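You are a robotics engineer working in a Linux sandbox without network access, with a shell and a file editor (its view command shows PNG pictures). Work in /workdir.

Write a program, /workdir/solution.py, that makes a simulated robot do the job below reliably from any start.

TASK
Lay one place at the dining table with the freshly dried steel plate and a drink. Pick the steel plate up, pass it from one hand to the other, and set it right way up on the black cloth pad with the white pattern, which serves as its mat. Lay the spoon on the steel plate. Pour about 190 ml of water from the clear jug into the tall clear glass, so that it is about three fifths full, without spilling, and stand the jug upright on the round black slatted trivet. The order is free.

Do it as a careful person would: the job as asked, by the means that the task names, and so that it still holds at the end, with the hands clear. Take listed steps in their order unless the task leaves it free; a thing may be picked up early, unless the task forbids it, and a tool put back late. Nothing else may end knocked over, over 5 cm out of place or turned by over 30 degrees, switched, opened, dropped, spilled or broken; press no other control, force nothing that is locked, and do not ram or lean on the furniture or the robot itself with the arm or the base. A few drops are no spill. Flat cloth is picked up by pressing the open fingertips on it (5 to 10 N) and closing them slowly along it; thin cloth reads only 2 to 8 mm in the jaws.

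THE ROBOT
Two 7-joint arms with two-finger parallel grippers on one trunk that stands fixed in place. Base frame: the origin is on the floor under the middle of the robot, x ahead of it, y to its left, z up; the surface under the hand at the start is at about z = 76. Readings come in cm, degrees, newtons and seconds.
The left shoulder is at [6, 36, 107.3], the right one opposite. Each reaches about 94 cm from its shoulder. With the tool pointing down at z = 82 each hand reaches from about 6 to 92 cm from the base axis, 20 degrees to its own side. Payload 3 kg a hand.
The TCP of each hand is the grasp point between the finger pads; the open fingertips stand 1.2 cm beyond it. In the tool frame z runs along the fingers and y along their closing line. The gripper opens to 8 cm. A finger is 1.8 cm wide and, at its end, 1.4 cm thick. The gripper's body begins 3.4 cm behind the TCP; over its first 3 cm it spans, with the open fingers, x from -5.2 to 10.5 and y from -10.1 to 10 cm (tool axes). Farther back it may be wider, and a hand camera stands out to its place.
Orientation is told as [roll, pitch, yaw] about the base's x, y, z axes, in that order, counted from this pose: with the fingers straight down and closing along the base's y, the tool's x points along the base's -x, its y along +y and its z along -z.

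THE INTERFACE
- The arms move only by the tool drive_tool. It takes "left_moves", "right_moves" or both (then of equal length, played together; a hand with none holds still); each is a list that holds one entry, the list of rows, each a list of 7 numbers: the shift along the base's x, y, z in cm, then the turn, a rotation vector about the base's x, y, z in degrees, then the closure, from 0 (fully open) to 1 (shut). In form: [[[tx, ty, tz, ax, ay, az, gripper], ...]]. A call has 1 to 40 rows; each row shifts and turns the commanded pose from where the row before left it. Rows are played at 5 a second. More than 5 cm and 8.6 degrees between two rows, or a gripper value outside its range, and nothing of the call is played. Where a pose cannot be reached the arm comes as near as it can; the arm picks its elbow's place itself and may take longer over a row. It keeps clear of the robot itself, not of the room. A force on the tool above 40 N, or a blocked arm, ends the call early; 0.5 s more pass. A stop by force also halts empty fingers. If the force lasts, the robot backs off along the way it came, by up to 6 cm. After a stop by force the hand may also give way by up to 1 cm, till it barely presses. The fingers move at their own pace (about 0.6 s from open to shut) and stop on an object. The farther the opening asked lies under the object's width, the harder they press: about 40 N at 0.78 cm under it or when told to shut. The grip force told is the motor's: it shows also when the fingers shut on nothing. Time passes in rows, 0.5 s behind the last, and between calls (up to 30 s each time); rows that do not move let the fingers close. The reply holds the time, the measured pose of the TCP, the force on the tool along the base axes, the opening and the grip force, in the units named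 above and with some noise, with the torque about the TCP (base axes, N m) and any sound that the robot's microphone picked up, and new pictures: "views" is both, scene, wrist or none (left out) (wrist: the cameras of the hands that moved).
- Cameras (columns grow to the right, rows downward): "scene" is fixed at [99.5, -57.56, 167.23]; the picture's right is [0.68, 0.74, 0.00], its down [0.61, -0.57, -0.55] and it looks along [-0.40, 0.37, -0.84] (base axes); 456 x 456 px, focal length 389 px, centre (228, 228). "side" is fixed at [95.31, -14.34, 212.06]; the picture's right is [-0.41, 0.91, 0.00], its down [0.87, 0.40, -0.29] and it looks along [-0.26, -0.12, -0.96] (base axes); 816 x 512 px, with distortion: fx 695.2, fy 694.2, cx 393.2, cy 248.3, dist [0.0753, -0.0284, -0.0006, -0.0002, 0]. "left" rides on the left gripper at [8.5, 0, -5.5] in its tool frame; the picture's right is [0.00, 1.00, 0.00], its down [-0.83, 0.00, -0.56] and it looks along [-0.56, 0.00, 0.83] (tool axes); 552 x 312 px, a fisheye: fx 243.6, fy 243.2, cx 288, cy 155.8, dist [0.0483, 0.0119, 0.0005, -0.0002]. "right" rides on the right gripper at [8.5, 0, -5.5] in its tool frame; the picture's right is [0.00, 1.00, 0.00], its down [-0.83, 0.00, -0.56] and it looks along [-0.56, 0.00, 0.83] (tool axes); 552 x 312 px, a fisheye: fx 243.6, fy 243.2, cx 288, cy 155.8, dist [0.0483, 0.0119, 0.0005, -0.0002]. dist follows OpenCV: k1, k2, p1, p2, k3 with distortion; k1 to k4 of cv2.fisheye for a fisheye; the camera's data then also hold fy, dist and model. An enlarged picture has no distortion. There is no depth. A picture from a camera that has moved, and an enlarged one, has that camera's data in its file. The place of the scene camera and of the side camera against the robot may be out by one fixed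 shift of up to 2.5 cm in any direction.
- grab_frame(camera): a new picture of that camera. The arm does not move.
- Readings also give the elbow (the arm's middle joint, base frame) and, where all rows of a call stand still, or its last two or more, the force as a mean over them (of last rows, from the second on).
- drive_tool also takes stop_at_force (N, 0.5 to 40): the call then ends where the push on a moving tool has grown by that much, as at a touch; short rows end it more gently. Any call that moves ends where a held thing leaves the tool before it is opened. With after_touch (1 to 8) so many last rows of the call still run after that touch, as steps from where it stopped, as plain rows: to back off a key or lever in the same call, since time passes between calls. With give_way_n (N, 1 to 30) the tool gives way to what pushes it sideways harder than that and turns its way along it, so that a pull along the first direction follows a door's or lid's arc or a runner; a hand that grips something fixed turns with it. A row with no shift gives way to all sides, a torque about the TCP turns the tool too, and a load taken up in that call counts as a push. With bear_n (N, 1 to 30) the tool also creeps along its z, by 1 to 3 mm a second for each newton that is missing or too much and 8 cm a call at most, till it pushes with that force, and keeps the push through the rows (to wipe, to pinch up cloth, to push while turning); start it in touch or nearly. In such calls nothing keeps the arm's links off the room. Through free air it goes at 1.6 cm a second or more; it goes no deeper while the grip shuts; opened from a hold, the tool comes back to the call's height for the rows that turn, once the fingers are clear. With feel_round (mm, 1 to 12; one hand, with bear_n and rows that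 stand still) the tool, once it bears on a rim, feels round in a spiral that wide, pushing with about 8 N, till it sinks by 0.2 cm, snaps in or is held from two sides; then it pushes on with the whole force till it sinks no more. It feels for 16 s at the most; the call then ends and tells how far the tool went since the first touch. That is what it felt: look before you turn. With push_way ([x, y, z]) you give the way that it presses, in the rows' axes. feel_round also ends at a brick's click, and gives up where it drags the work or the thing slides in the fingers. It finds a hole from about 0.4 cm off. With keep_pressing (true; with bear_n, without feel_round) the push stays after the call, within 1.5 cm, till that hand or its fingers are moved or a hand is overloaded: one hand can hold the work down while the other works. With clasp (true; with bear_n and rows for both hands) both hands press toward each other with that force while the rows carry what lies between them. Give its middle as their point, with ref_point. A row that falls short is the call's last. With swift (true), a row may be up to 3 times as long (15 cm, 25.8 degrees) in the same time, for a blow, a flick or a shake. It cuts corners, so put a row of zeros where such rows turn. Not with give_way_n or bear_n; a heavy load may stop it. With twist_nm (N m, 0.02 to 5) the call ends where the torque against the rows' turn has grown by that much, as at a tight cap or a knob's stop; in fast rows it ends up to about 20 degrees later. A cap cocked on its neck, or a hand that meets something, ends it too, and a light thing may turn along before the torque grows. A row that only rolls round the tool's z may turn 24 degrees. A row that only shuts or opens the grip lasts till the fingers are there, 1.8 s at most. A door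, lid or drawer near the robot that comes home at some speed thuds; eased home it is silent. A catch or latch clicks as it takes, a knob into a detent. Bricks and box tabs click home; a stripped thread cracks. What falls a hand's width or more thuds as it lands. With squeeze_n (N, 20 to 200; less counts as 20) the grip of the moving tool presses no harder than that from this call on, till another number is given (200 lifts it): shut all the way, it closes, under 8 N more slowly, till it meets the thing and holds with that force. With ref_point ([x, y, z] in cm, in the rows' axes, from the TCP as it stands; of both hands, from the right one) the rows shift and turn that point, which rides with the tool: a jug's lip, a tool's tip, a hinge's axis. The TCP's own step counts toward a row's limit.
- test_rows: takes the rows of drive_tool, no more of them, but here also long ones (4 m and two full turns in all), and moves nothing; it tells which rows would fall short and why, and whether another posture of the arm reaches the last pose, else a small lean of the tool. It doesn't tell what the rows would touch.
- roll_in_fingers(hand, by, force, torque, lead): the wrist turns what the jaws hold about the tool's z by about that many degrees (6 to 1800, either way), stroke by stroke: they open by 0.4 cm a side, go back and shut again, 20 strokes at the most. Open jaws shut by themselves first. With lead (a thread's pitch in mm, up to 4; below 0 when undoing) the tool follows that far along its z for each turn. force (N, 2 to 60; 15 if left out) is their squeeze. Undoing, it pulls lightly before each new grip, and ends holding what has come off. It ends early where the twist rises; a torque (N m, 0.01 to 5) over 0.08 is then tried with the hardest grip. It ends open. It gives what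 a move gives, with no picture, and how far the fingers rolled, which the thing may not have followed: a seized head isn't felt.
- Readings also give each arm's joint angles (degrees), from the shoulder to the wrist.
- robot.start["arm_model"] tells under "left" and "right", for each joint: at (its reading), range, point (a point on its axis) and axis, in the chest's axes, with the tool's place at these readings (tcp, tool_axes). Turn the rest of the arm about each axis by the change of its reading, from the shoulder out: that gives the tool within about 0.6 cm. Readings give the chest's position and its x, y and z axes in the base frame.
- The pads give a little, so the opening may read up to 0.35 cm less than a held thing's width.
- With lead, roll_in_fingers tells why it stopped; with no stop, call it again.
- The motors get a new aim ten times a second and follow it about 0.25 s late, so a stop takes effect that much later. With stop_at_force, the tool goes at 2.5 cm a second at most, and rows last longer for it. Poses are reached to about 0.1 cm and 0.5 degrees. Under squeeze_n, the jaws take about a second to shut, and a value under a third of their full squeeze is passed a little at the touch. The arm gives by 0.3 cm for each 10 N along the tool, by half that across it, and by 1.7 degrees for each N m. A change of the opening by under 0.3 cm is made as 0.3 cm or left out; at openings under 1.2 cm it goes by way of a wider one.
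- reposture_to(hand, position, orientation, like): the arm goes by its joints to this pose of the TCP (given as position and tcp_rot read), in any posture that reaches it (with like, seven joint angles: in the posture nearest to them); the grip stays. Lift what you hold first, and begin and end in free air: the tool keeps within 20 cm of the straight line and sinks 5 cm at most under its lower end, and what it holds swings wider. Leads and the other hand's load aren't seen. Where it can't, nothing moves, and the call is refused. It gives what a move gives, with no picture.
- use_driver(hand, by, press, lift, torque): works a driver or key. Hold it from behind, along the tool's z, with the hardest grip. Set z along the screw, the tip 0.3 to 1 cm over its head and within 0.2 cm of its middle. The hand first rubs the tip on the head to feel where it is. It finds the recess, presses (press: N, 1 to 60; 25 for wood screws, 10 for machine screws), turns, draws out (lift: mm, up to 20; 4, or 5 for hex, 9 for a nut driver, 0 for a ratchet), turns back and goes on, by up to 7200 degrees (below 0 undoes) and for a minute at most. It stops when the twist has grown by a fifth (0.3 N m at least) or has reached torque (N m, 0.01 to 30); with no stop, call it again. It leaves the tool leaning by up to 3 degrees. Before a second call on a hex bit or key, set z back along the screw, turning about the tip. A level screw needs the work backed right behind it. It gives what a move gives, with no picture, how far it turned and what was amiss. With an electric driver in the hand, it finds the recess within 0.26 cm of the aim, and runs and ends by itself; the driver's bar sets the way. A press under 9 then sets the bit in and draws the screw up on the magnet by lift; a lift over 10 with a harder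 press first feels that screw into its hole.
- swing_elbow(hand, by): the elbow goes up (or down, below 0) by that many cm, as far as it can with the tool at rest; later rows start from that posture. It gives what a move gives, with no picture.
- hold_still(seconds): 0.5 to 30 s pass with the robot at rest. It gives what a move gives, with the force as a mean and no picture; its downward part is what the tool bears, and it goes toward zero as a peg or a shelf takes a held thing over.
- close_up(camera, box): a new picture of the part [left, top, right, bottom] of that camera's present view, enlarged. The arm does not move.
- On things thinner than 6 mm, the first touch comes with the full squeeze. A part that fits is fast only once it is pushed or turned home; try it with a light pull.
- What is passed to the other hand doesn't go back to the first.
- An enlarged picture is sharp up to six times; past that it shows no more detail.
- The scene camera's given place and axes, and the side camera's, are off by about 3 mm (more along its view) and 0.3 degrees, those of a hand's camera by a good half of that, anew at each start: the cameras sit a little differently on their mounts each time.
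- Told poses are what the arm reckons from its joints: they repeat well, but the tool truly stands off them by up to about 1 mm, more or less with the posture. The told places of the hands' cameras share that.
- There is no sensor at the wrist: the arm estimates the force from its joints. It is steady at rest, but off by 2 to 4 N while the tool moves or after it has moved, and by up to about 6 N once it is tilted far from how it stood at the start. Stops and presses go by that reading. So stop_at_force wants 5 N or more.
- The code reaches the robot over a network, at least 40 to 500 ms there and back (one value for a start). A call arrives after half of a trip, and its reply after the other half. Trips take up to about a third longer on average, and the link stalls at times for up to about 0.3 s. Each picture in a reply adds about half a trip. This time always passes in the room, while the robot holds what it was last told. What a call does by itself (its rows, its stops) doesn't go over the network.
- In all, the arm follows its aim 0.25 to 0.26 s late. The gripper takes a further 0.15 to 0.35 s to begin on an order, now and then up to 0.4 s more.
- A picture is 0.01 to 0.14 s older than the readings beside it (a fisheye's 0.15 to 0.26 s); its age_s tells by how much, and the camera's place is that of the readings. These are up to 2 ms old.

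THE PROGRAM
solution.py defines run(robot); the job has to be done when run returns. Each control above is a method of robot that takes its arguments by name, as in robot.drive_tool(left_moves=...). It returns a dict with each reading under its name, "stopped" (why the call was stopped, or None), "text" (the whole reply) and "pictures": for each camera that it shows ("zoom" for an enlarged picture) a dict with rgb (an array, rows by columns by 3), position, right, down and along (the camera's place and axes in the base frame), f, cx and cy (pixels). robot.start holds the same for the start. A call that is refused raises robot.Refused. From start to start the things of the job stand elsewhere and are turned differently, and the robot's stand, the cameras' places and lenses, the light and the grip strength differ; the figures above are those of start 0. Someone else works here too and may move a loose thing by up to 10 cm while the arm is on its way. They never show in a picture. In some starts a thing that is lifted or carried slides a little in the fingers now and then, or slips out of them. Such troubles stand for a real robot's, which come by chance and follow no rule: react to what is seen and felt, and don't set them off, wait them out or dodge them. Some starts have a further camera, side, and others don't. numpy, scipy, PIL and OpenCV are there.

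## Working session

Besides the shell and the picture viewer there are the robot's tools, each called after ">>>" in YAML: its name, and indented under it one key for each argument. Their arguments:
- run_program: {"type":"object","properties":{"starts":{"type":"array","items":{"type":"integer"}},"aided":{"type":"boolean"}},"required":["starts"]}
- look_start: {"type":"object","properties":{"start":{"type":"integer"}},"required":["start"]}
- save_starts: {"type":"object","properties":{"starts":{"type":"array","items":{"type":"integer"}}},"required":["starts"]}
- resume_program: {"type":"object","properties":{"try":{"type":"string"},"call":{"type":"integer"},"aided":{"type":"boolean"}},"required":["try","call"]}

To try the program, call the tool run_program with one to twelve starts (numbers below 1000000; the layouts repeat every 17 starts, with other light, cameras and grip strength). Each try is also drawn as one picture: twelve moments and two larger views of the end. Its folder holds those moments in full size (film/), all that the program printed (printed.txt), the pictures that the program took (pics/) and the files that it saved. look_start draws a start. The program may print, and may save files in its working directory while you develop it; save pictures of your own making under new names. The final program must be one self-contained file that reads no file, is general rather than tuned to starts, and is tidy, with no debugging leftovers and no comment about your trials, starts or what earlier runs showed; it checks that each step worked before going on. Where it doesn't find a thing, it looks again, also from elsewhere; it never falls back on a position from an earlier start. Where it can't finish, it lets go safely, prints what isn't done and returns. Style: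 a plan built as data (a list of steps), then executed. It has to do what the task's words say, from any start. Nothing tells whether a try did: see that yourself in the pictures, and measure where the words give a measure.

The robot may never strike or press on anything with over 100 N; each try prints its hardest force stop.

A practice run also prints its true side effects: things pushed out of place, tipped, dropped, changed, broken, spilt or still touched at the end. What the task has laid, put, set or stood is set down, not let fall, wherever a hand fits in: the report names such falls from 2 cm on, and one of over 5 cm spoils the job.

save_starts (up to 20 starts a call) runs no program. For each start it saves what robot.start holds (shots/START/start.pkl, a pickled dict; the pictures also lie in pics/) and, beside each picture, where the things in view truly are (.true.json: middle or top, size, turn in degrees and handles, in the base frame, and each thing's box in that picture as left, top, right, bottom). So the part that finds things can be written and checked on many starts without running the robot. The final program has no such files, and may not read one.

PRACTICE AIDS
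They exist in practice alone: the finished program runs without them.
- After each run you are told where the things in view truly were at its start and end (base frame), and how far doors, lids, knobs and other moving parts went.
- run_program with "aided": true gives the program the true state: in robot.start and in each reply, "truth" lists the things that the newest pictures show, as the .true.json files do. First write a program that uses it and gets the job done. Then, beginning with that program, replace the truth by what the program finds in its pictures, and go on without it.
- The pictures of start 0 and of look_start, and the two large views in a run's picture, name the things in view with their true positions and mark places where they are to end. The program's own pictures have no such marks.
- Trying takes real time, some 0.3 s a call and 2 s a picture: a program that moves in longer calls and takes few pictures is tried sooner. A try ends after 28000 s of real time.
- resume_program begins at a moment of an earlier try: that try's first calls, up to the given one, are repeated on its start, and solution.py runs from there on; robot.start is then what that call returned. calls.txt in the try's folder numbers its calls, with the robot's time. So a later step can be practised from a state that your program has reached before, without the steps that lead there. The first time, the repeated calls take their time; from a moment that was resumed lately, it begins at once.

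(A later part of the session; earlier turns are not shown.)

```bash
cd /workdir && cat src/c_see.py
```

```text
# -------------------------------------------------------------------- seeing

def outline(corners, count):
    """Evenly spaced (point, tangent) pairs along a closed polygon."""
    corners = np.vstack([corners, corners[:1]])
    along = np.r_[0, np.cumsum(np.linalg.norm(np.diff(corners, axis=0), axis=1))]
    places = (np.arange(count)[:, None] + vec(0.5, 0.3, 0.7)) * along[-1] / count
    points = np.stack([np.interp(places, along, column) for column in corners.T], -1)
    return np.stack([points[:, 0], unit(points[:, 2] - points[:, 1])], 1)


def rings(*sizes):
    return np.vstack([outline(circle(radius, height, 180), count) for radius, height, count in sizes])


def jug_rim():
    angles = np.arange(0.0, 360.0, 2.0)
    radii = np.interp(np.abs(angles - 180), [0, 3, 8, 20, 35, 50, 90, 180], [6.35, 6.3, 6.05, 5.5, 5.1, 4.98, 4.9, 4.75])
    return outline(heading(angles) * radii[:, None] + Z * 21.0, 90)


def spoon_outline():
    half = np.array([(8.75, 0, 1.0), (8.4, 0.95, 1.0), (7.5, 1.7, 1.0), (6.1, 2.05, 1.0), (4.7, 1.8, 1.0), (3.6, 1.05, 1.1),
                     (3.0, 0.4, 1.2), (1.5, 0.27, 1.5), (-2.0, 0.5, 1.3), (-5.0, 0.72, 0.8), (-7.3, 0.5, 0.4), (-8.7, 0, 0.2)])
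    return outline(np.vstack([half, half[-2:0:-1] * vec(1, -1, 1)]), 90)


def pad_outline():
    return outline(np.array([(-7.3, 3.5), (-6.7, 5.1), (0, 6.4), (4, 6.4), (7.7, 4.4), (8.8, -1), (8.6, -2.2), (3, -5),
                             (-5.5, -7.6), (-6.9, -7.3), (-7.3, -3)]) @ np.eye(2, 3) + Z * 0.8, 90)


# edges: what shows of the thing, in a frame that stands under its middle; level: the height of its main edges;
# turns: how many directions to try; dark: the grey that it stays under (the table is 200), if it is dark;
# lined: its edge is a thin dark line; size, top: the room that it takes; sure: the match that counts as found.
Shape = namedtuple('Shape', 'edges level turns dark lined size top sure')
SHAPES = {
    'plate': Shape(rings((11.38, 2.6, 90), (9.1, 2.3, 40), (6.9, 0.4, 30), (4.45, 0.4, 30)), 2.5, 1, 0, False, 11.5, 2.7, 0.28),
    'trivet': Shape(rings((8.9, 1.6, 90)), 1.6, 1, 110, False, 9.0, 1.8, 0.35),
    'pad': Shape(pad_outline(), 0.8, 60, 70, False, 8.5, 1.9, 0.33),
    'jug': Shape(jug_rim(), 21.0, 24, 0, True, 6.2, 21.0, 0.33),
    'glass': Shape(rings((3.29, 12.5, 60)), 12.5, 1, 0, True, 3.4, 12.5, 0.3),
    'spoon': Shape(spoon_outline(), 1.0, 72, 0, False, 8.8, 1.7, 0.32),
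}

CELL = 0.25                                   # the map of the table top
MAP_X, MAP_Y = np.meshgrid(np.arange(15.0, 115.0, CELL), np.arange(-85.0, 45.0, CELL))


def around(point, radius):
    return np.hypot(MAP_X - point[0], MAP_Y - point[1]) <= radius


def edge_field(rgb):
    """Each pixel's edge direction as a doubled angle; about 1 long at a sharp edge, short at a soft shadow."""
    grey = cv2.GaussianBlur(np.log(rgb.astype(np.float32).mean(2) + 20), (0, 0), 1.0)
    down, across = np.gradient(grey - cv2.GaussianBlur(grey, (0, 0), 3.5))
    power = across ** 2 + down ** 2
    norm = 0.6 * power + 0.8 * cv2.GaussianBlur(power, (0, 0), 3.0) + 4 * np.median(power) + 1e-4
    return np.dstack([across ** 2 - down ** 2, 2 * across * down]) / norm[..., None]


def doubled(tangents):
    """The edge field's value on an edge with these tangents."""
    across, down = tangents[..., 0], tangents[..., 1]
    return -np.stack([across ** 2 - down ** 2, 2 * across * down], -1) / (across ** 2 + down ** 2 + 1e-12)[..., None]


def from_above(view, height):
    """The picture laid onto the map at that height, the table made white, and the cells that it covers."""
    cells = np.dstack([MAP_X, MAP_Y, np.full(MAP_X.shape, height)])
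    pixels = view.project(cells)
    rays = unit(cells - view.frame[:3, 3])
    covered = view.shows(pixels, 8) & (rays[..., 2] < -0.45) & (rays @ view.frame[:3, 2] > 0.5)
    if view.fisheye:
        covered &= pixels[..., 1] < 0.69 * view.size[1]      # the fingers show below
    blur = max(0.3, 0.4 * CELL * view.scale_at(cells[covered].mean(0))) if covered.any() else 1.0
    rgb = sample(cv2.GaussianBlur(view.rgb, (0, 0), blur), pixels).astype(np.float32)
    if covered.sum() < 200:
        return rgb, np.zeros_like(covered)
    grey = rgb.mean(2)
    low, high = np.percentile(grey[covered], [65, 90])
    return rgb * 200 / (rgb[covered & (grey >= low) & (grey <= high)].mean(0) + 1), covered


def candidates(name, views, allowed, count=3, base=TABLE):
    """The likeliest places of a thing on the table, best first, as (match, frame)."""
    shape = SHAPES[name]
    field, dark, coloured, cover = 0, 0, 0, 0
    for view in views:
        rgb, covered = from_above(view, base + shape.level)
        field = field + edge_field(rgb) * covered[..., None]
        dark = dark + (rgb.mean(2) < (shape.dark or 90)) * covered
        coloured = coloured + (np.ptp(rgb, axis=2) > 0.3 * rgb.max(2) + 8) * covered
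        cover = cover + covered
    cover = np.maximum(cover, 1 if len(views) == 1 else 1.5).astype(np.float32)
    field = cv2.GaussianBlur((field / cover[..., None]).astype(np.float32), (0, 0), 1.0)
    edges = shape.edges[np.abs(shape.edges[:, 0, 2] - shape.level) < 1.0]
    reach = int(np.linalg.norm(edges[:, 0, :2], axis=1).max() / CELL) + 2
    matches = []
    for yaw in np.arange(shape.turns) * 360.0 / shape.turns:
        points, tangents = (edges @ turn(Z * yaw).T).transpose(1, 0, 2)
        kernel = np.zeros((2 * reach + 1, 2 * reach + 1, 2), np.float32)
        columns, rows = np.round(points[:, :2] / CELL).astype(int).T + reach
        np.add.at(kernel, (rows, columns), doubled(tangents) / len(points))
        matches.append(sum(cv2.filter2D(field[..., c], -1, kernel[..., c], borderType=cv2.BORDER_CONSTANT) for c in (0, 1)))
    match, yaws = np.max(matches, 0), np.argmax(matches, 0) * 360.0 / shape.turns
    dark, coloured = (cv2.blur((part / cover).astype(np.float32), (reach, reach)) for part in (dark, coloured))
    match *= (np.clip(dark / 0.45, 0, 1) if shape.dark else 1 - 0.5 * dark) * (1 - 0.5 * coloured)
    match[~allowed] = -1
    found = []
    for _ in range(count):
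        best = np.unravel_index(match.argmax(), match.shape)
        found.append((float(match[best]), standing((MAP_X[best], MAP_Y[best], base), yaws[best])))
        match[around(found[-1][1][:3, 3], 5)] = -1
    return found


def match_edges(edges, frames, view, field):
    """How well the edges, placed by each of the frames, lie on the picture's edges (0 to 1)."""
    pixels = view.project(carry(frames, edges[:, 0]))
    tangents = view.project(carry(frames, edges[:, 0] + 0.1 * edges[:, 1])) - pixels
    shown = view.shows(pixels)
    agreement = (sample(field, pixels) * doubled(tangents)).sum(-1) * shown
    return agreement.sum(-1) / np.maximum(shown.sum(-1), 0.6 * len(edges))


def refine(edges, frame, views, spread, blurs=(0.25, 0.1), pivot=(0, 0, 0)):
    """Move the frame till the edges fit the pictures best. Gives (frame, match in each picture).

    spread: how far it may be off along and about its own x, y and z; it turns about the pivot.
    """
    random = np.random.default_rng(0)
    spread = np.array(spread, float)
    fields = [edge_field(view.rgb) for view in views]
    middle = carry(frame, edges[:, 0]).mean(0)

    def moved(changes):
        return frame @ pose(pivot) @ pose(changes[:, :3], turn(changes[:, 3:])) @ pose(-np.array(pivot))

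    mean, scatter = np.zeros(6), np.eye(6)
    for blur in blurs:
        blurred = [cv2.GaussianBlur(field, (0, 0), max(0.8, blur * view.scale_at(middle))) for view, field in zip(views, fields)]
        for _ in range(5):
            draws = np.vstack([mean, random.multivariate_normal(mean, scatter, 100 * np.count_nonzero(spread))])
            total = sum(match_edges(edges, moved(draws * spread), *pair) for pair in zip(views, blurred))
            best = draws[np.argsort(-total)[:len(draws) // 12]]
            scatter = (best - mean).T @ (best - mean) / len(best) + 1e-5 * np.eye(6)
            mean = best.mean(0)
        scatter = 2 * scatter + 0.003 * np.eye(6)
    result = moved(mean[None] * spread)
    return result[0], [float(match_edges(edges, result, *pair)[0]) for pair in zip(views, blurred)]


def dark_line(edges, frame, view):
    """1 where the edges lie on a line that is darker than both its sides, 0 where they do not."""
    across = np.cross(edges[:, 1], Z)[:, None] * np.linspace(-0.36, 0.36, 13)[:, None]
    grey = sample(view.rgb.mean(2).astype(np.float32), view.project(carry(frame, edges[:, :1] + across))) + 10
    ratio = grey[:, 4:9].min(1) / np.minimum(grey[:, :2].mean(1), grey[:, -2:].mean(1))
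    return float(np.clip((0.95 - np.percentile(ratio, 40)) / 0.15, 0, 1))


def measure(name, view, allowed, base=TABLE):
    """Find a thing that stands at the base's height in a close picture: (match, frame)."""
    shape = SHAPES[name]
    results = []
    for rough, frame in candidates(name, [view], allowed, 2, base):
        if rough > 0.15 or not results:
            spread = (0.3, 0.3, 0, 0, 0, 200.0 / shape.turns if shape.turns > 1 else 0)
            frame, (match,) = refine(shape.edges, frame, [view], spread)
            match = np.sqrt(max(match, 0) * max(rough, 0)) * (dark_line(shape.edges, frame, view) if shape.lined else 1)
            results.append((match, frame))
    return max(results, key=lambda result: result[0])


GLASS_FLOOR = 0.6


def glass_inside(height):
    return 2.72 + 0.036 * height


def millilitres(level):
    low, high = glass_inside(GLASS_FLOOR), glass_inside(level)
    return np.pi / 3 * (level - GLASS_FLOOR) * (low ** 2 + low * high + high ** 2)


def water_in(glass, view, empty):
    """Millilitres in the glass, from the disc that has turned bluer than in the picture of the empty glass."""
    def blueness(picture):
        rgb = cv2.GaussianBlur(picture.rgb.astype(np.float32), (0, 0), 1.2) + 15
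        blue = np.log(rgb[..., 2] / rgb[..., 0])
        return blue - np.median(blue)

    change = blueness(view) - blueness(empty)
    levels = np.arange(GLASS_FLOOR, 12.2, 0.04)[:, None, None]
    edge = view.project(carry(glass, circle(1.0, 0.0, 60) * glass_inside(levels) + Z * levels))
    outward = unit(np.roll(edge, -1, 1) - np.roll(edge, 1, 1))[..., ::-1] * vec(1, -1)
    outward *= np.sign((outward * (edge - edge.mean(1, keepdims=True))).sum(-1, keepdims=True))
    outward *= view.scale_at(glass[:3, 3] + Z * 6)
    step = sum(sample(change, edge - reach * outward) - sample(change, edge + reach * outward) for reach in (0.1, 0.2, 0.35))
    contrast = np.clip(step / 3, -0.15, 0.15).mean(1)
    return millilitres(float(levels[contrast.argmax(), 0, 0])) if contrast.max() > 0.025 else 0.0


def table_top(views):
    """The table's cells on the map, and the distances from the coloured heaps on it (food, cloth)."""
    white, coloured, cover = 0, 0, 0
    for view in views:
        rgb, covered = from_above(view, TABLE + 1)
        colour = np.ptp(rgb, axis=2) > 0.25 * rgb.max(2) + 8
        white = white + (~colour & (rgb.mean(2) > 130) & covered)
        coloured, cover = coloured + (colour & covered), cover + covered
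    table = cv2.morphologyEx((white > 0.6 * cover).astype(np.uint8), cv2.MORPH_OPEN, np.ones((13, 13)))
    count, labels, stats, _ = cv2.connectedComponentsWithStats(table)
    if count < 2:
        raise Trouble('the table was not found')
    largest = (labels == 1 + stats[1:, cv2.CC_STAT_AREA].argmax()).astype(np.uint8)
    table = cv2.fillConvexPoly(np.zeros_like(table), cv2.convexHull(cv2.findNonZero(largest)), 1)
    table = cv2.erode(table, np.ones((17, 17)))
    taken = cv2.morphologyEx(table & (coloured > 0.6 * cover), cv2.MORPH_OPEN, np.ones((3, 3)))
    inside = ndimage.distance_transform_edt(cv2.morphologyEx(taken, cv2.MORPH_CLOSE, np.ones((9, 9)))) * CELL
    inside = ndimage.maximum_filter(inside, 5)[::4, ::4].T
    heights = np.where(inside > 0, np.minimum(1.5 + inside, 7.0), -1)
    return table > 0, ndimage.distance_transform_edt(np.arange(25) > heights[..., None]) - 0.5
```

```bash
cd /workdir && cat src/d_job.py
```

```text
# ------------------------------------------------- how the things are handled

def plate_grip(slant, depth, rise, flip):
    """Tool pose in the plate's frame at the rim on its +x side.

    slant: from the plate's axis; depth: of the rim between the fingers; rise: of the TCP toward the upper finger.
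    """
    along, up = -X * sin(slant) - Z * cos(slant), Z * sin(slant) - X * cos(slant)
    return aimed(vec(11.5, 0, 2.5) + depth * along + rise * up, along, np.cross(flip * up, along))


def tipped(angle):
    """The plate tipped on its foot, with its +x side going up."""
    return pose(-6.9 * X) @ pose(axes=turn(-Y * angle)) @ pose(6.9 * X)


# Rows of (tip, slant, depth, rise). The first hand pinches the plate's wall and works it deep into the fingers;
# the second holds the flat rim and lets it ease out between the pads, as the palm would meet the table otherwise.
PLATE_PINCH = [(0, 8, 1.0, 1.1), (4, 19, 1.2, 0.6), (9, 37, 1.6, -0.25), (14, 44, 1.8, -0.75)]
PLATE_HELD = (41, 2.2, 1.7)
PLATE_TAKEN = (84, 1.0, 0.0)
PLATE_EASED = [(18, 84, 1.0, 0.1), (13, 75, 1.0, 0.25), (8, 64, 1.0, 0.4), (4, 53, 1.0, 0.6)]
PLATE_LOWERED = [(15, *PLATE_HELD), (11, *PLATE_HELD), (7, *PLATE_HELD)]     # where it is set down as it was picked up
PLATE_BALLS = np.c_[np.vstack([circle(10.3, 1.9, 18), circle(6.0, 1.2, 10), circle(0, 1.2, 1)]), np.full(29, 1.2)]

SPOON_GRIP = vec(-0.2, 0, 1.3)
SPOON_BALLS = np.array([(x, 0, 1, 1.5) for x in (-7, -2, 3, 7)])
SPOON_ON_PLATE = pose((-2.0, 0, 1.2), turn(Y * 7.5))     # its bowl on the plate's floor, its handle on the rim

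SPOUT = vec(-6.35, 0, 21.0)                              # the jug's +x points to its handle
HANDLE_BALLS = np.array([(7.5, 0, 8, 1.5), (9.6, 0, 11.5, 1.5), (10.0, 0, 15, 1.5)])
JUG_BALLS = np.vstack([[(0, 0, 6, 6.0), (0, 0, 11, 5.7), (0, 0, 16, 5.2)], HANDLE_BALLS,
                       np.c_[np.vstack([circle(4.6, 1.0, 8), circle(4.6, 20.0, 8)]), np.ones(16)]])
JUG_SAG = pose((7, 0, 14)) @ pose(axes=turn((0, -3.5, 2.5))) @ pose((-7, 0, -14))      # as it settles on the fingers
CARRY_HEIGHT = 15.5                                      # of the jug's foot, over the glass's rim
WATER = 190.0


def jug_grip(side):
    """Tool pose in the jug's frame: both fingers stand in the handle's loop, to be spread against it."""
    return aimed(vec(7.0, 0, 12.8), side * Y * cos(8) - X * sin(8), X)


def jug_pinch(way):
    """Tool pose in the jug's frame from which it is turned on the spot, by the top of its handle."""
    return aimed(vec(7.6, 0, 18.5), -Z, way * X)


def pouring(glass, azimuth, tilt):
    """The jug's frame with its spout over the glass, tilted that far, its handle to that side."""
    height = np.interp(tilt, [0, 30, 45, 55, 65, 72], [21 + CARRY_HEIGHT, 25.0, 19.5, 16.5, 15.3, 15.0])
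    spout = glass[:3, 3] + 1.6 * heading(azimuth) + Z * height
    return standing(spout, azimuth) @ pose(axes=turn(-Y * tilt)) @ pose(-SPOUT)


# ------------------------------------------------------- the robot at the table

Option = namedtuple('Option', 'merit arm tag route joints')
Held = namedtuple('Held', 'name frame balls')            # the thing's frame and balls in the tool frame
Grasp = namedtuple('Grasp', 'narrowest widest loose back')   # openings that mean a hold; closure and way back to let go
GRASPS = {'plate': Grasp(0.08, 1.2, 0.4, 6), 'spoon': Grasp(0.15, 1.6, 0.65, 3), 'jug': Grasp(5.3, 7.5, 0.75, 4)}
SUPPORTS = {'plate': ('pad', 1.85), 'jug': ('trivet', 1.8)}  # what a thing may stand on, and how high
REST = {'left': vec(40, 30, 120), 'right': vec(34, -54, 120)}
SURVEYS = [[('right', (50, -42), 8), ('left', (50, -2), 8), ('right', (82, -42), 16), ('left', (80, -8), 22)],
           [('right', (68, -58), 12), ('left', (62, 16), 10), ('right', (90, -22), 26), ('left', (60, -22), 24)]]


def merit_of(option):
    return option.merit


class Robot:
    """Both arms, what they know of the table, and the ways to look and to move among the things on it."""

    def __init__(self, robot):
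        self.link = Link(robot)
        self.arms = {side: Arm(self.link, side) for side in ('right', 'left')}
        self.things, self.guesses = {}, {}       # frames of the things on the table
        self.held, self.busy = {}, {}            # for each side: what the hand holds, and what its fingers are at
        self.table, self.heaps = np.ones(MAP_X.shape, bool), np.full((2, 2, 2), 99.0)

    def other(self, arm):
        return self.arms['left' if arm.side == 'right' else 'right']

    def place(self, name):
        return self.things[name][:3, 3]

    def hold(self, arm, name, frame, balls):
        self.held[arm.side] = Held(name, frame, placed(frame, balls))
        self.things.pop(name, None)

    def grips(self, arm):
        grasp = GRASPS[self.busy[arm.side]]
        return grasp.narrowest < arm.width < grasp.widest

    def settled(self, name, frame):
        """The frame upright, at the height of what the thing stands on there."""
        support, height = SUPPORTS.get(name, (None, 0))
        if support not in self.things or gap(frame[:3, 3], self.place(support)) > 6:
            height = 0
        return standing((*frame[:2, 3], TABLE + height), bearing(frame[:3, 0]))

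    def let_go(self, arm, closure=None):
        """Loosen the fingers, draw them out and go up."""
        grasp, held = GRASPS[self.busy.pop(arm.side)], self.held.pop(arm.side, None)
        if held and not any(other.name == held.name for other in self.held.values()):
            self.things[held.name] = self.settled(held.name, arm.aim @ held.frame)
        arm.grip(closure or grasp.loose)
        arm.move(backed(arm.aim, grasp.back), speed=1)
        self.rise(arm)
        arm.grip(0)

    # choosing among ways

    def posts(self, skip=()):
        posts = []
        for name, frame in {**self.guesses, **self.things}.items():
            if name not in skip and name != 'spoon':
                posts.append((*frame[:2, 3], SHAPES[name].size, frame[2, 3] + SHAPES[name].top))
                if name == 'jug':
                    posts.append((*(frame[:2, 3] + 8.5 * frame[:2, 0]), 2.8, frame[2, 3] + 20))
        return posts

    def taken_by(self, arm):
        held = self.held.get(arm.side)
        return np.vstack([arm.balls(), placed(arm.aim, held.balls) if held else NOTHING])

    def room(self, hand, links, skip, avoid):
        """The least free room of each route's hand and forearm; the hand may touch the things in `skip`."""
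        both = np.concatenate([hand, links], 2)
        return np.min([room_to_posts(hand, self.posts(skip)), room_to_posts(links, self.posts()) - 1,
                       room_to_heaps(both, self.heaps), room_to_balls(both, avoid) - 1,
                       (links[..., 2] - links[..., 3]).min((1, 2)) - TABLE - 1], 0)

    def options(self, arm, routes, way='swing', start=None, anchor=0, skip=(), load=None, avoid=None):
        """Rank routes, given as {tag: (cost, key poses)}, by joint slack and free room; best first.

        way: how the arm gets from the start (joints) to the first key: it is 'there' already, or goes
        by a 'swing' (empty) or 'straight', and then takes a posture that suits the key `anchor`.
        """
        if not routes:
            return []
        tags, start = list(routes), arm.joints if start is None else start
        costs, keys = np.array([routes[tag][0] for tag in tags], float), np.array([routes[tag][1] for tag in tags])
        if load is None:
            load = self.held[arm.side].balls if arm.side in self.held else NOTHING
        body = np.vstack([HAND, load])
        avoid = self.taken_by(self.other(arm)) if avoid is None else avoid
        if way == 'there':
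            numbers, joints = np.arange(len(tags)), np.tile(start, (len(tags), 1))
        else:
            numbers, joints = arm.postures(keys[:, anchor], start, way == 'straight')
            if not len(numbers):
                return []
            joints = arm.track(joints, keys[numbers, anchor::-1])[0][:, -1]
        at_keys, poses, links, slack = arm.track(joints, keys[numbers])
        hand = placed(poses, body)
        room = self.room(hand, links, skip, avoid)
        if way == 'swing':
            poses, links = arm.swing(joints)
            swung = placed(poses, HAND)
            lowest = (swung[..., 2] - swung[..., 3]).min((1, 2)) - TABLE
            room = np.min([room, self.room(swung, links, (), avoid) - 2.5, lowest - 8], 0)
        if way == 'straight':
            _, poses, links, on_the_way = arm.guide(start, joints, 8)
            room = np.minimum(room, self.room(placed(poses, body), links, skip, avoid))
            slack = np.minimum(slack, on_the_way)
        if way != 'there':
            slack = np.minimum(slack, arm.slack(joints))
        merit = np.minimum(slack, 20) / 4 + 2 * np.minimum(room, 3.5) - costs[numbers] - 0.25 * np.abs(joints - start).sum(1)
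        return [Option(merit[i], arm, tags[numbers[i]], keys[numbers[i]], at_keys[i])
                for i in np.argsort(-merit) if slack[i] > 3 and room[i] > 0.6]

    def swing_in(self, options, what):
        """Go to the start of the best option that the robot accepts and can follow to its end."""
        for option in sorted(options, key=merit_of, reverse=True)[:5]:
            arm = option.arm
            if arm.swing_to(option.route[0], option.joints[0]) and (len(option.route) == 1 or arm.reaches(*option.route[1:])):
                return option
            if self.link.reply['stopped']:
                break
        raise Trouble(f'there is no free way to {what}')

    def rise(self, arm, height=HIGH - 5):
        if arm.aim[2, 3] < height:
            arm.move(at_height(arm.aim, height))

    def rest(self, arm):
        """Take an empty hand up and out of the way."""
        if gap(arm.aim[:3, 3], REST[arm.side]) > 3:
            goal = {0: (0, [pose(REST[arm.side], FINGERS_DOWN)])}
            if not self.options(arm, goal):
                self.rise(arm, HIGH)
            self.swing_in(self.options(arm, goal), f'rest the {arm.side} hand')

    # looking

    def views_of(self, arm, target, radius, slants=(12, 22, 32, 42, 52), height=119.0):
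        """Options for a hand camera to look down on a target with nothing in between."""
        routes, blocking = {}, self.taken_by(self.other(arm))
        for offset in (0, -35, 35, -70, 70):
            for slant in slants:
                distance = max(height - target[2], 26) / cos(slant)
                goal = arm.looking(target, bearing(target - arm.shoulder) + offset, slant, distance)
                shares = np.linspace(0.15, 0.8, 6)[:, None]
                sight = np.c_[(goal @ arm.mount)[:3, 3] * (1 - shares) + target * shares, radius * shares]
                hidden = max(0, -room_to_balls(sight[None], blocking)[0])
                routes[offset, slant] = (slant / 8 + abs(offset) / 50 + 2 * hidden, [goal])
        return self.options(arm, routes)

    def snap(self, arm, points):
        """An enlarged picture of these points from a hand camera."""
        self.link.wait()
        pixels = arm.camera.project(points, arm.measured @ arm.mount)
        limit = arm.camera.size
        low = np.clip(pixels.min(0), (limit[0] / 2 - 190, 0), (limit[0] / 2 + 130, limit[1] - 60))
        high = np.clip(pixels.max(0), low + 60, (limit[0] / 2 + 190, limit[1]))
        return self.link.close_up(arm.side, [*low, *high])

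    def free_for(self, name):
        """Where a thing can be, given where the others are."""
        allowed = self.table.copy()
        for other, frame in self.things.items():
            if other != name and other != 'spoon' and {name, other} not in ({'plate', 'pad'}, {'jug', 'trivet'}):
                allowed &= ~around(frame[:3, 3], 0.8 * SHAPES[other].size)
        return allowed

    def seen(self, name, arm, near, within=4.0):
        """Measure a thing from where the camera is now; its frame, or None."""
        shape, middle = SHAPES[name], near[:3, 3]
        view = self.snap(arm, middle + circle(shape.size + min(within, 6), shape.level, 12))
        match, frame = measure(name, view, around(middle, within) & self.free_for(name), middle[2])
        return frame if match > shape.sure else None

    def confirm(self, name, arm):
        """Last look before a grasp, from wherever the camera is: the thing has to be where it was."""
        shape, frame = SHAPES[name], self.things[name]
        view = self.snap(arm, carry(frame, circle(shape.size + 2, shape.level, 12)))
        spread = (0.3, 0.3, 0, 0, 0, 2.0 if shape.turns > 1 else 0)
        frame, (match,) = refine(shape.edges, frame, [view], spread, (0.3, 0.12))
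        if match < 0.7 * shape.sure or gap(frame[:3, 3], self.place(name)) > 1.5:
            raise Trouble(f'the {name} is not where it was')
        return frame

    def look(self, name, near, arms, within=12.0):
        target = near[:3, 3] + Z * SHAPES[name].level
        options = [option for arm in arms for option in self.views_of(arm, target, SHAPES[name].size)]
        arm = self.swing_in(options, f'look at the {name}').arm
        return self.seen(name, arm, near, within), arm

    def survey(self, stations, arms):
        """Overview pictures of the table from high up."""
        views = []
        for side, spot, slant in stations:
            for arm in sorted(arms, key=lambda a: a.side != side):
                target = vec(*spot, TABLE)
                routes = {more: (more, [arm.looking(target, 0, slant + more, 54 / cos(slant + more))]) for more in (0, 8, 16, 24)}
                try:
                    self.swing_in(self.options(arm, routes), 'survey the table')
                except Trouble:
                    continue
                self.link.wait()
                views.append(self.link.picture(arm.side))
                break
        return views

    def find(self, name, arms=None, views=None):
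        """Measure a thing anew; where it is not as last seen, search the table, then from elsewhere."""
        arms = arms or [arm for side, arm in self.arms.items() if side not in self.held]
        last = self.things.pop(name, None)
        tries = [] if last is None else [last]
        searches = ([views] if views else []) + [None] * len(SURVEYS)
        while tries or searches:
            if not tries:
                pictures = searches.pop(0) or self.survey(SURVEYS[-1 - len(searches)], arms)
                tries = [frame for _, frame in candidates(name, pictures, self.free_for(name))] if pictures else []
                continue
            self.guesses[name] = near = self.settled(name, tries.pop(0))
            try:
                frame, arm = self.look(name, near, arms)
                if frame is not None and gap(frame[:3, 3], near[:3, 3]) > 4:
                    frame, arm = self.look(name, self.settled(name, frame), [arm], 4.0)
            except Trouble:
                continue
            if frame is not None:
                self.things[name] = frame
                del self.guesses[name]
                return frame
        self.guesses.pop(name, None)
        raise Trouble(f'the {name} was not found')

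    def seen_in_hand(self, arm, cameras, spread, pivot):
        """Measure how the held thing sits in the hand; False where it does not show there."""
        held = self.held[arm.side]
        shape, frame = SHAPES[held.name], arm.aim @ held.frame
        points = carry(frame, shape.edges[:, 0])
        views = [self.snap(camera, np.vstack([points + shift for shift in 1.5 * np.r_[np.eye(3), -np.eye(3)]])) for camera in cameras]
        frame, matches = refine(shape.edges, arm.measured @ held.frame, views, spread, (0.6, 0.3, 0.12), pivot)
        if max(matches) < 0.7 * shape.sure:
            return False
        frame = inverse(arm.measured) @ frame
        self.held[arm.side] = Held(held.name, frame, placed(frame @ inverse(held.frame), held.balls))
        return True

    def tool_for(self, arm, frame):
        """Where the tool has to be for the held thing to be there."""
        return frame @ inverse(self.held[arm.side].frame)
```

```bash
cd /workdir && sed -n 1,230p src/e_steps.py
```

```text
# ----------------------------------------------------------------- the steps

class Job(Robot):
    """The steps of the job. Each checks its own result and raises Trouble where that is amiss."""

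    def __init__(self, robot):
        super().__init__(robot)
        self.giver, self.taker = self.arms['right'], self.arms['left']
        self.worker = None          # the hand with the spoon or the jug
        self.easing = PLATE_LOWERED  # how the plate is set down from the present grip
        self.flip = 1               # which way round the fingers hold the plate
        self.jug_home = None        # where the jug was taken from
        self.poured = 0.0
        self.facts = set()          # the results of the plan's steps that hold now

    def recover(self):
        """After trouble: a hand that holds nothing lets go and draws back."""
        self.link.wait()
        for side, arm in self.arms.items():
            arm.aim = arm.measured
            if side in self.busy and not (side in self.held and self.grips(arm)):
                self.let_go(arm)
        self.facts -= {f'{name} held' for name in GRASPS if name not in [held.name for held in self.held.values()]}

    def find_things(self):
        for arm in self.arms.values():
            arm.grip(0)
        views = self.survey(SURVEYS[0], list(self.arms.values()))
        if not views:
            raise Trouble('the table could not be surveyed')
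        self.table, self.heaps = table_top(views)
        for name in SHAPES:
            self.things[name] = candidates(name, views, self.free_for(name), 1)[0][1]
        self.rest(self.arms['left'])
        for name in ('jug', 'glass', 'trivet', 'pad'):
            self.find(name, views=views)

    # the plate

    def pinch_route(self, plate, azimuth, flip):
        frame = standing(plate[:3, 3], azimuth)
        keys = [shifted(frame @ tipped(tip) @ plate_grip(*grip, flip), Z * 0.3) for tip, *grip in PLATE_PINCH]
        return [shifted(keys[0], Z * 30), shifted(keys[0], Z * 9), *keys, shifted(keys[-1], Z * 5)]

    def pick_plate(self):
        arm = self.taker if 'plate passed' in self.facts else self.giver
        self.rest(self.other(arm))
        plate = self.find('plate', [arm])
        wanted = -100 if arm.side == 'right' else 100
        routes = {}
        for azimuth in range(0, 360, 20):
            for flip in (1, -1):
                route = self.pinch_route(plate, azimuth, flip)
                offer = standing(plate[:3, 3] + Z * 25, wanted) @ plate_grip(*PLATE_HELD, flip)
                routes[azimuth, flip] = (abs(wrap(azimuth - wanted)) / 30, route + [at_height(route[-1], offer[2, 3]), offer])
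        arm.grip(0.2)
        option = self.swing_in(self.options(arm, routes, anchor=2, skip=['plate']), 'the plate')
        azimuth, self.flip = option.tag
        arm.go(option.route[1])
        plate = between(plate, self.confirm('plate', arm), 0.5)
        _, over, pinch, *working, lifted = self.pinch_route(plate, azimuth, self.flip)
        self.busy[arm.side], self.easing = 'plate', PLATE_LOWERED
        arm.go(over, pinch, speed=0.5, stop_at_force=9)
        if not 1.2 < arm.grip(1, squeeze=20) < 3.8:
            raise Trouble('the fingers missed the wall of the plate')
        for key in working:
            # The jaws close as the plate slides in, which the robot may take for a loss.
            if arm.move(key, speed=0.4, spin=2):
                arm.go(key, speed=0.4, spin=2)
        arm.grip(1)
        self.hold(arm, 'plate', inverse(plate_grip(*PLATE_HELD, self.flip)), PLATE_BALLS)
        arm.go(lifted, speed=1)
        self.check_plate(arm, [arm])

    def check_plate(self, arm, cameras):
        if not self.grips(arm):
            raise Trouble(f'the plate has left the {arm.side} hand')
        self.seen_in_hand(arm, cameras, (0.6, 0.6, 0.4, 2.5, 2.5, 0), (10, 0, 2.5))

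    def plate_goal(self):
        """The middle of the pad, or as near to it as leaves room to the glass and the jug."""
        goal = self.place('pad') + Z * 1.85
        for name in ('glass', 'jug'):
            if name in self.things:
                lack = SHAPES['plate'].size + SHAPES[name].size + 1.0 - gap(goal, self.place(name))
                goal = goal + np.clip(lack, 0, 3) * heading(bearing(goal - self.place(name)))
        return goal

    def ease_route(self, azimuth, flip, easing=PLATE_EASED, slip=np.eye(4)):
        frame = standing(self.plate_goal() - Z * 0.35, azimuth)
        keys = [frame @ tipped(tip) @ slip @ plate_grip(*grip, flip) for tip, *grip in easing]
        return [shifted(keys[0], Z * 15), *keys, backed(keys[-1], 6), shifted(backed(keys[-1], 6), Z * 22)]

    def pass_plate(self):
        giver, taker = self.giver, self.taker
        pad, offers = self.place('pad'), {}
        for ahead in (3, 10):
            for height in (20, 27):
                for azimuth in (-130, -110, -90, -70):
                    offer = self.tool_for(giver, standing(pad + vec(ahead, 0, height), azimuth) @ tipped(-8))
                    offers[ahead, height, azimuth] = (height / 7 + abs(azimuth + 100) / 20,
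                                                      [giver.aim, at_height(giver.aim, offer[2, 3]), offer])
        for offer in self.options(giver, offers, 'there')[:8]:
            standing_by = placed(offer.route[-1], HAND)
            plate = offer.route[-1] @ self.held[giver.side].frame
            if self.options(taker, self.take_routes(plate), anchor=3, skip=['pad'], avoid=standing_by):
                break
        else:
            raise Trouble('there is no free way to pass the plate')
        giver.go(*offer.route[1:], speed=2, spin=4, eased=True)
        self.check_plate(giver, [giver])
        taker.grip(0.3)
        plate = giver.aim @ self.held[giver.side].frame
        option = self.swing_in(self.options(taker, self.take_routes(plate), anchor=3, skip=['pad'], avoid=giver.balls()), 'take the plate')
        side, flip, _ = option.tag
        self.check_plate(giver, [giver, taker])
        plate = giver.aim @ self.held[giver.side].frame
        grip = plate @ standing((0, 0, 0), side) @ plate_grip(*PLATE_TAKEN, flip)
        taker.go(backed(grip, 6))
        self.busy[taker.side] = 'plate'
        taker.go(grip, speed=1, stop_at_force=8)
        taker.grip(1)
        if not self.grips(taker):
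            raise Trouble('the second hand missed the rim')
        self.flip, self.easing = flip, PLATE_EASED
        self.hold(taker, 'plate', inverse(plate_grip(*PLATE_TAKEN, flip)), PLATE_BALLS)
        self.let_go(giver)

    def take_routes(self, plate):
        routes = {}
        for side in (150, 180, 210):
            for flip in (1, -1):
                grip = plate @ standing((0, 0, 0), side) @ plate_grip(*PLATE_TAKEN, flip)
                for azimuth in (60, 90, 120):
                    routes[side, flip, azimuth] = (abs(side - 180) / 30, [shifted(backed(grip, 10), Z * 9), backed(grip, 6), grip,
                                                                         *self.ease_route(azimuth, flip)[:5]])
        return routes

    def set_plate(self):
        arm, watcher = self.taker, self.other(self.taker)
        self.find('pad', [watcher])
        self.check_plate(arm, [watcher, arm])
        slip = inverse(plate_grip(*self.easing[0][1:], self.flip) @ self.held[arm.side].frame)
        routes = {azimuth: (0, [arm.aim, *self.ease_route(azimuth, self.flip, self.easing, slip)]) for azimuth in range(0, 360, 15)}
        options = self.options(arm, routes, 'there', skip=['pad'], load=NOTHING)
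        if not options:
            raise Trouble('there is no free way to the pad')
        _, over, touch, *easing, _, _ = options[0].route
        arm.go(over, speed=2, spin=4, eased=True)
        arm.go(shifted(touch, Z * 3), speed=1.5)
        arm.move(touch, speed=0.5, stop_at_force=12)
        arm.grip(1, squeeze=20)
        for key in easing:
            arm.move(key, speed=0.4, spin=2)
        self.let_go(arm)
        self.things['plate'] = standing(self.plate_goal())
        self.rest(arm)
        self.find('plate', [watcher])
        if gap(self.place('plate'), self.place('pad')) > 4:
            raise Trouble('the plate is off the pad')

    # the spoon

    def spoon_route(self, spoon, way):
        grip = spoon @ aimed(SPOON_GRIP, -Z, way * X)
        return [shifted(grip, Z * 28), shifted(grip, Z * 18), grip, shifted(grip, Z * 18)]

    def lay_route(self, azimuth, frame):
        goal = self.things['plate'] @ standing((0, 0, 0), azimuth) @ SPOON_ON_PLATE @ inverse(frame)
        return [shifted(goal, Z * 16), goal, shifted(goal, Z * 25)]

    def pick_spoon(self):
        spoon = self.find('spoon')
        routes = {}
        for way in (1, -1):
            route = self.spoon_route(spoon, way)
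            for azimuth in range(0, 360, 30):
                routes[way, azimuth] = (1 - way, route + self.lay_route(azimuth, inverse(route[2]) @ spoon))
        options = [option for arm in self.arms.values()
                   for option in self.options(arm, routes, anchor=2, skip=['plate', 'pad'], avoid=NOTHING)]
        if not options:
            raise Trouble('there is no free way to the spoon')
        arm = self.worker = max(options, key=merit_of).arm
        self.rest(self.other(arm))
        arm.grip(0.6)
        option = self.swing_in(self.options(arm, routes, anchor=2, skip=['plate', 'pad']), 'the spoon')
        arm.go(option.route[1])
        spoon = self.seen('spoon', arm, spoon, 2.0)
        if spoon is None:
            raise Trouble('the spoon is not where it was')
        if np.dot(spoon[:3, 0], self.things['spoon'][:3, 0]) < 0.9:
            raise Trouble('the spoon has been turned')
        _, over, grip, lifted = self.spoon_route(spoon, option.tag[0])
        self.busy[arm.side] = 'spoon'
        arm.go(over, shifted(grip, Z * 2.5), speed=2)
        if arm.move(grip, speed=0.4, stop_at_force=7):
            arm.move(shifted(arm.aim, Z * 0.1))
        arm.grip(1)
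        if not self.grips(arm):
            raise Trouble('the fingers missed the spoon')
        self.hold(arm, 'spoon', inverse(arm.aim) @ spoon, SPOON_BALLS)
        arm.go(shifted(arm.aim, Z * 3), speed=1)
        arm.go(lifted, speed=2)
        if not self.grips(arm):
            raise Trouble('the spoon slipped out')

    def lay_spoon(self):
        arm = self.worker
        self.find('plate', [self.other(arm)])
        self.rest(self.other(arm))
        routes = {azimuth: (0, [arm.aim, *self.lay_route(azimuth, self.held[arm.side].frame)]) for azimuth in range(0, 360, 15)}
        options = self.options(arm, routes, 'there', skip=['plate', 'pad'])
        if not options:
            raise Trouble('there is no free way to the plate')
        _, over, goal, _ = options[0].route
        arm.go(over, eased=True)
        arm.go(shifted(goal, Z * 2.5), speed=2)
        arm.move(shifted(goal, -Z * 0.8), speed=0.25, stop_at_force=6)
        laid = arm.aim @ self.held[arm.side].frame
        self.let_go(arm)
        self.things['spoon'] = self.spoon_on_plate(arm, laid)

    def spoon_on_plate(self, arm, laid):
        view = self.snap(arm, carry(laid, circle(12, 0, 12)))
        spoon, (match,) = refine(SHAPES['spoon'].edges, laid, [view], (0.6, 0.5, 0.2, 0, 1.5, 4), (0.5, 0.25, 0.1))
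        return spoon

    # the jug

    def pour_options(self, arm, grip, start):
```

```bash
cd /workdir && sed -n 230,450p src/e_steps.py
```

```text
    def pour_options(self, arm, grip, start):
        routes = {azimuth: (0, [pouring(self.things['glass'], azimuth, tilt) @ grip for tilt in (0, 30, 45, 55, 65, 72, 96)])
                  for azimuth in range(0, 360, 10)}
        return self.options(arm, routes, 'straight', start, 3, ['jug', 'glass'], placed(inverse(grip), JUG_BALLS), NOTHING)

    def standing_options(self, arm, grip, start, places):
        """Options to stand the jug down at one of these frames, or to take it from there."""
        routes = {}
        for tag, (cost, frame) in places.items():
            tool = frame @ grip
            clear = backed(tool, GRASPS['jug'].back + 1)
            routes[tag] = (cost, [shifted(tool, Z * (TABLE + CARRY_HEIGHT - frame[2, 3])), tool, clear, shifted(clear, Z * 20)])
        return self.options(arm, routes, 'straight', start, 1, ['jug', 'trivet'], NOTHING, NOTHING)

    def trivet_options(self, arm, grip, start):
        middle = self.place('trivet') + Z * SHAPES['trivet'].top
        return self.standing_options(arm, grip, start, {yaw: (0, standing(middle, yaw)) for yaw in range(0, 360, 5)})

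    def turn_options(self):
        jug, options = self.things['jug'], []
        for way in (1, -1):
            routes = {}
            for by in range(-240, 241, 15):
                keys = [jug @ standing((0, 0, 0), by * share) @ jug_pinch(way) for share in np.linspace(0, 1, 9)]
                routes[by] = (abs(by) / 60 + 1 - way, [shifted(keys[0], Z * 16), *keys, shifted(keys[-1], Z * 14)])
            for arm in self.arms.values():
                options += self.options(arm, routes, anchor=5, skip=['jug'], load=placed(inverse(jug_pinch(way)), HANDLE_BALLS))
        return options

    def grip_options(self, turns):
        """Options to take the jug, turned by one of these {angle: cost}, ranked also by the work that is left."""
        routes, options = {}, []
        for by, cost in turns.items():
            for side in (1, -1):
                grip = self.things['jug'] @ standing((0, 0, 0), by) @ jug_grip(side)
                lifted = shifted(grip, Z * (TABLE + CARRY_HEIGHT - self.place('jug')[2]))
                for back, height in ((7, 24), (11, 14)):
                    routes[by, side, height] = (cost, [shifted(backed(grip, back), Z * height), backed(grip, 7), grip, lifted])
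        for arm in self.arms.values():
            picks = self.options(arm, routes, anchor=2, skip=['jug'])
            # Upright, the jug cannot be carried from one bend of the wrist to the other: try the best of each kind.
            for option in {(o.tag[0] == 0, o.tag[1], np.sign(o.joints[2][4])): o for o in picks[::-1]}.values():
                merit, joints = option.merit, option.joints[-1]
                for work in [self.pour_options, self.trivet_options]['glass filled' in self.facts:]:
                    ways = work(arm, jug_grip(option.tag[1]), joints)
                    if not ways:
                        break
                    merit, joints = merit + ways[0].merit + 15, ways[0].joints[0]
                options.append(option._replace(merit=merit))
        return options

    def pick_jug(self):
        for name in ('glass', 'trivet', 'jug'):
            self.find(name)
        for arm in self.arms.values():
            self.rest(arm)
        turns = self.turn_options()
        options = self.grip_options({**{option.tag: 3 + (12 - option.merit) / 2 for option in sorted(turns, key=merit_of)}, 0: 0})
        by = max(options, key=merit_of).tag[0] if options else 0
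        if by:
            self.turn_jug([option for option in turns if option.tag == by])
            options = self.grip_options({0: 0})
        self.take_jug([option for option in options if option.tag[0] == 0])

    def turn_jug(self, options):
        option = self.swing_in(options, 'turn the jug')
        arm, (_, pinch, *arc, up) = option.arm, option.route
        arm.grip(0.35)
        self.confirm('jug', arm)
        self.busy[arm.side] = 'jug'
        arm.go(pinch, speed=0.5, stop_at_force=8)
        if not 1.6 < arm.grip(1) < 2.8:
            raise Trouble('the fingers missed the handle')
        jug, grip = self.things['jug'], inverse(self.things['jug']) @ pinch
        arm.go(*[jug @ standing((0, 0, 0), by) @ grip for by in np.linspace(0, option.tag, abs(option.tag) // 3 + 1)[1:]])
        self.things['jug'] = arm.aim @ inverse(grip)
        self.let_go(arm, 0.35)
        self.find('jug')
        for arm in self.arms.values():
            self.rest(arm)

    def take_jug(self, options):
        option = self.swing_in(options, "the jug's handle")
        arm = self.worker = option.arm
        _, before, grip, lifted = option.route
        self.jug_home = self.things['jug']
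        arm.grip(0.75)
        self.confirm('jug', arm)
        self.busy[arm.side] = 'jug'
        arm.go(before, speed=0.5, stop_at_force=10)
        self.confirm('jug', arm)
        arm.go(grip, speed=0.5, stop_at_force=10)
        arm.grip(0)
        if not self.grips(arm):
            raise Trouble('the fingers are not in the handle')
        self.hold(arm, 'jug', inverse(jug_grip(option.tag[1])) @ JUG_SAG, JUG_BALLS)
        arm.go(shifted(grip, Z * 3), speed=0.5)
        arm.go(lifted, speed=1.5, eased=True)

    def put_jug_back(self):
        places = {by: (abs(by) / 10, self.jug_home @ standing((0, 0, 0), by)) for by in range(-30, 31, 10)}
        options = self.standing_options(self.worker, inverse(self.held[self.worker.side].frame), None, places)
        if not options:
            raise Trouble('there is no free way to put the jug back')
        self.lower_jug(options[0])

    def way_for(self, work):
        """The best option for work with the jug; where the present grip has none, the jug is put back."""
        options = work(self.worker, inverse(self.held[self.worker.side].frame), None)
        if not options:
            self.put_jug_back()
            raise Trouble('the jug has to be taken in another way')
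        return options[0]

    def lower_jug(self, option):
        arm, (over, goal, *_) = option.arm, option.route
        self.rest(self.other(arm))
        arm.guide_to(over, option.joints[0])
        arm.go(shifted(goal, Z * 3), speed=0.5, stop_at_force=10)
        self.link.wait()
        bearing_it = arm.force[2]
        arm.go(shifted(goal, Z * 0.3), speed=0.3)
        for _ in range(6):
            self.link.wait()
            if arm.force[2] > bearing_it + 8:
                break
            arm.go(shifted(arm.aim, -Z * 0.3), speed=0.3)
        self.let_go(arm)
        self.rest(arm)

    def watch_glass(self, arm, swept):
        """Put a hand camera where it sees the water's surface against the bare table."""
        glass, routes = self.place('glass'), {}
        posts = self.posts(['glass'])
        for azimuth in range(0, 360, 20):
            for slant, distance in ((56, 34), (50, 42), (56, 52)):
                goal = arm.looking(glass + Z * 9, azimuth, slant, distance)
                behind = np.c_[glass + heading(azimuth) * vec(4, 9, 14)[:, None], np.full(3, 3.0)]
                sight = np.c_[np.linspace((goal @ arm.mount)[:3, 3], glass + Z * 7, 8)[:-2], np.full(6, 3.0)]
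                cost = (np.clip(-min(room_to_posts(behind[None], posts)[0], room_to_heaps(behind[None], self.heaps)[0]), 0, 2)
                        + np.clip(-room_to_balls(sight[None], swept)[0], 0, 9) + distance / 15)
                routes[azimuth, distance] = (cost, [goal])
        self.swing_in(self.options(arm, routes, avoid=np.vstack([swept, self.taken_by(self.other(arm))])), 'watch the glass')

    def water(self, glass, view, empty):
        return water_in(glass, view, empty)

    def pour(self):
        option = self.way_for(self.pour_options)
        arm, watcher, azimuth = option.arm, self.other(option.arm), option.tag
        self.rest(watcher)
        arm.guide_to(option.route[0], option.joints[0])
        body = np.vstack([HAND, self.held[arm.side].balls])
        self.watch_glass(watcher, placed(option.route, body).reshape(-1, 4))
        glass = self.things['glass']

        def tilt_to(*tilts, **options):
            arm.go(*[self.tool_for(arm, pouring(glass, azimuth, tilt)) for tilt in tilts], **options)

        def snap_glass():
            return self.snap(watcher, carry(glass, np.vstack([circle(5.5, -1, 8), circle(5.5, 14, 8)])))

        tilt_to(30, 45, speed=1.2, spin=2.5)
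        self.seen_in_hand(arm, [watcher, arm], (0.5, 0.5, 0.5, 1.5, 2, 3), (7, 0, 14))
        empty, tilt = snap_glass(), 45.0
        try:
            while self.poured < WATER - 6 and tilt < 95:
                tilt += 2.0 if self.poured < 10 else np.clip((WATER - self.poured) / 45, 0.25, 2.0)
                tilt_to(tilt, speed=0.4, spin=0.4)
                self.link.wait(1.0 if self.poured < 10 else 2.5)
                self.poured = self.water(glass, snap_glass(), empty)
        finally:
            tilt_to(*[back for back in (72, 65, 55, 45, 30, 0) if back < tilt], speed=1.5, spin=3)
        self.poured = self.water(glass, snap_glass(), empty)
        self.rest(watcher)

    def stand_jug(self):
        self.find('trivet', [self.other(self.worker)])
        self.lower_jug(self.way_for(self.trivet_options))
        self.find('jug')
        if gap(self.place('jug'), self.place('trivet')) > 3:
            raise Trouble('the jug is off the trivet')


# ------------------------------------------------------------------ the plan

# A step is due when all that it needs holds, and neither its result nor the goal that it serves does.
Step = namedtuple('Step', 'action needs result goal tries')
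PLAN = [
    Step(Job.find_things, [], 'things found', 'things found', 2),
    Step(Job.pick_plate, ['things found'], 'plate held', 'plate on its mat', 6),
    Step(Job.pass_plate, ['plate held'], 'plate passed', 'plate passed', 5),
    Step(Job.set_plate, ['plate held', 'plate passed'], 'plate on its mat', 'plate on its mat', 4),
    Step(Job.pick_spoon, ['plate on its mat'], 'spoon held', 'spoon on the plate', 6),
    Step(Job.lay_spoon, ['spoon held'], 'spoon on the plate', 'spoon on the plate', 5),
    Step(Job.pick_jug, ['things found'], 'jug held', 'jug on the trivet', 5),
    Step(Job.pour, ['jug held'], 'glass filled', 'glass filled', 4),
    Step(Job.stand_jug, ['jug held'], 'jug on the trivet', 'jug on the trivet', 4),
]


def run(robot):
    job, tried = Job(robot), Counter()
    while True:
        due = [step for step in PLAN if job.facts.issuperset(step.needs) and job.facts.isdisjoint([step.result, step.goal])
               and tried[step.result] < step.tries]
        if not due:
            break
        step = due[0]
        tried[step.result] += 1
        try:
            step.action(job)
            job.facts.add(step.result)
        except (Trouble, robot.Refused) as trouble:
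            print(f'{step.action.__name__}: {trouble}')
            job.recover()
    missing = [step.goal for step in PLAN if step.result == step.goal and step.goal not in job.facts]
    print('Not done: ' + ', '.join(missing) if missing else f'The place is laid, with {job.poured:.0f} ml in the glass.')
```

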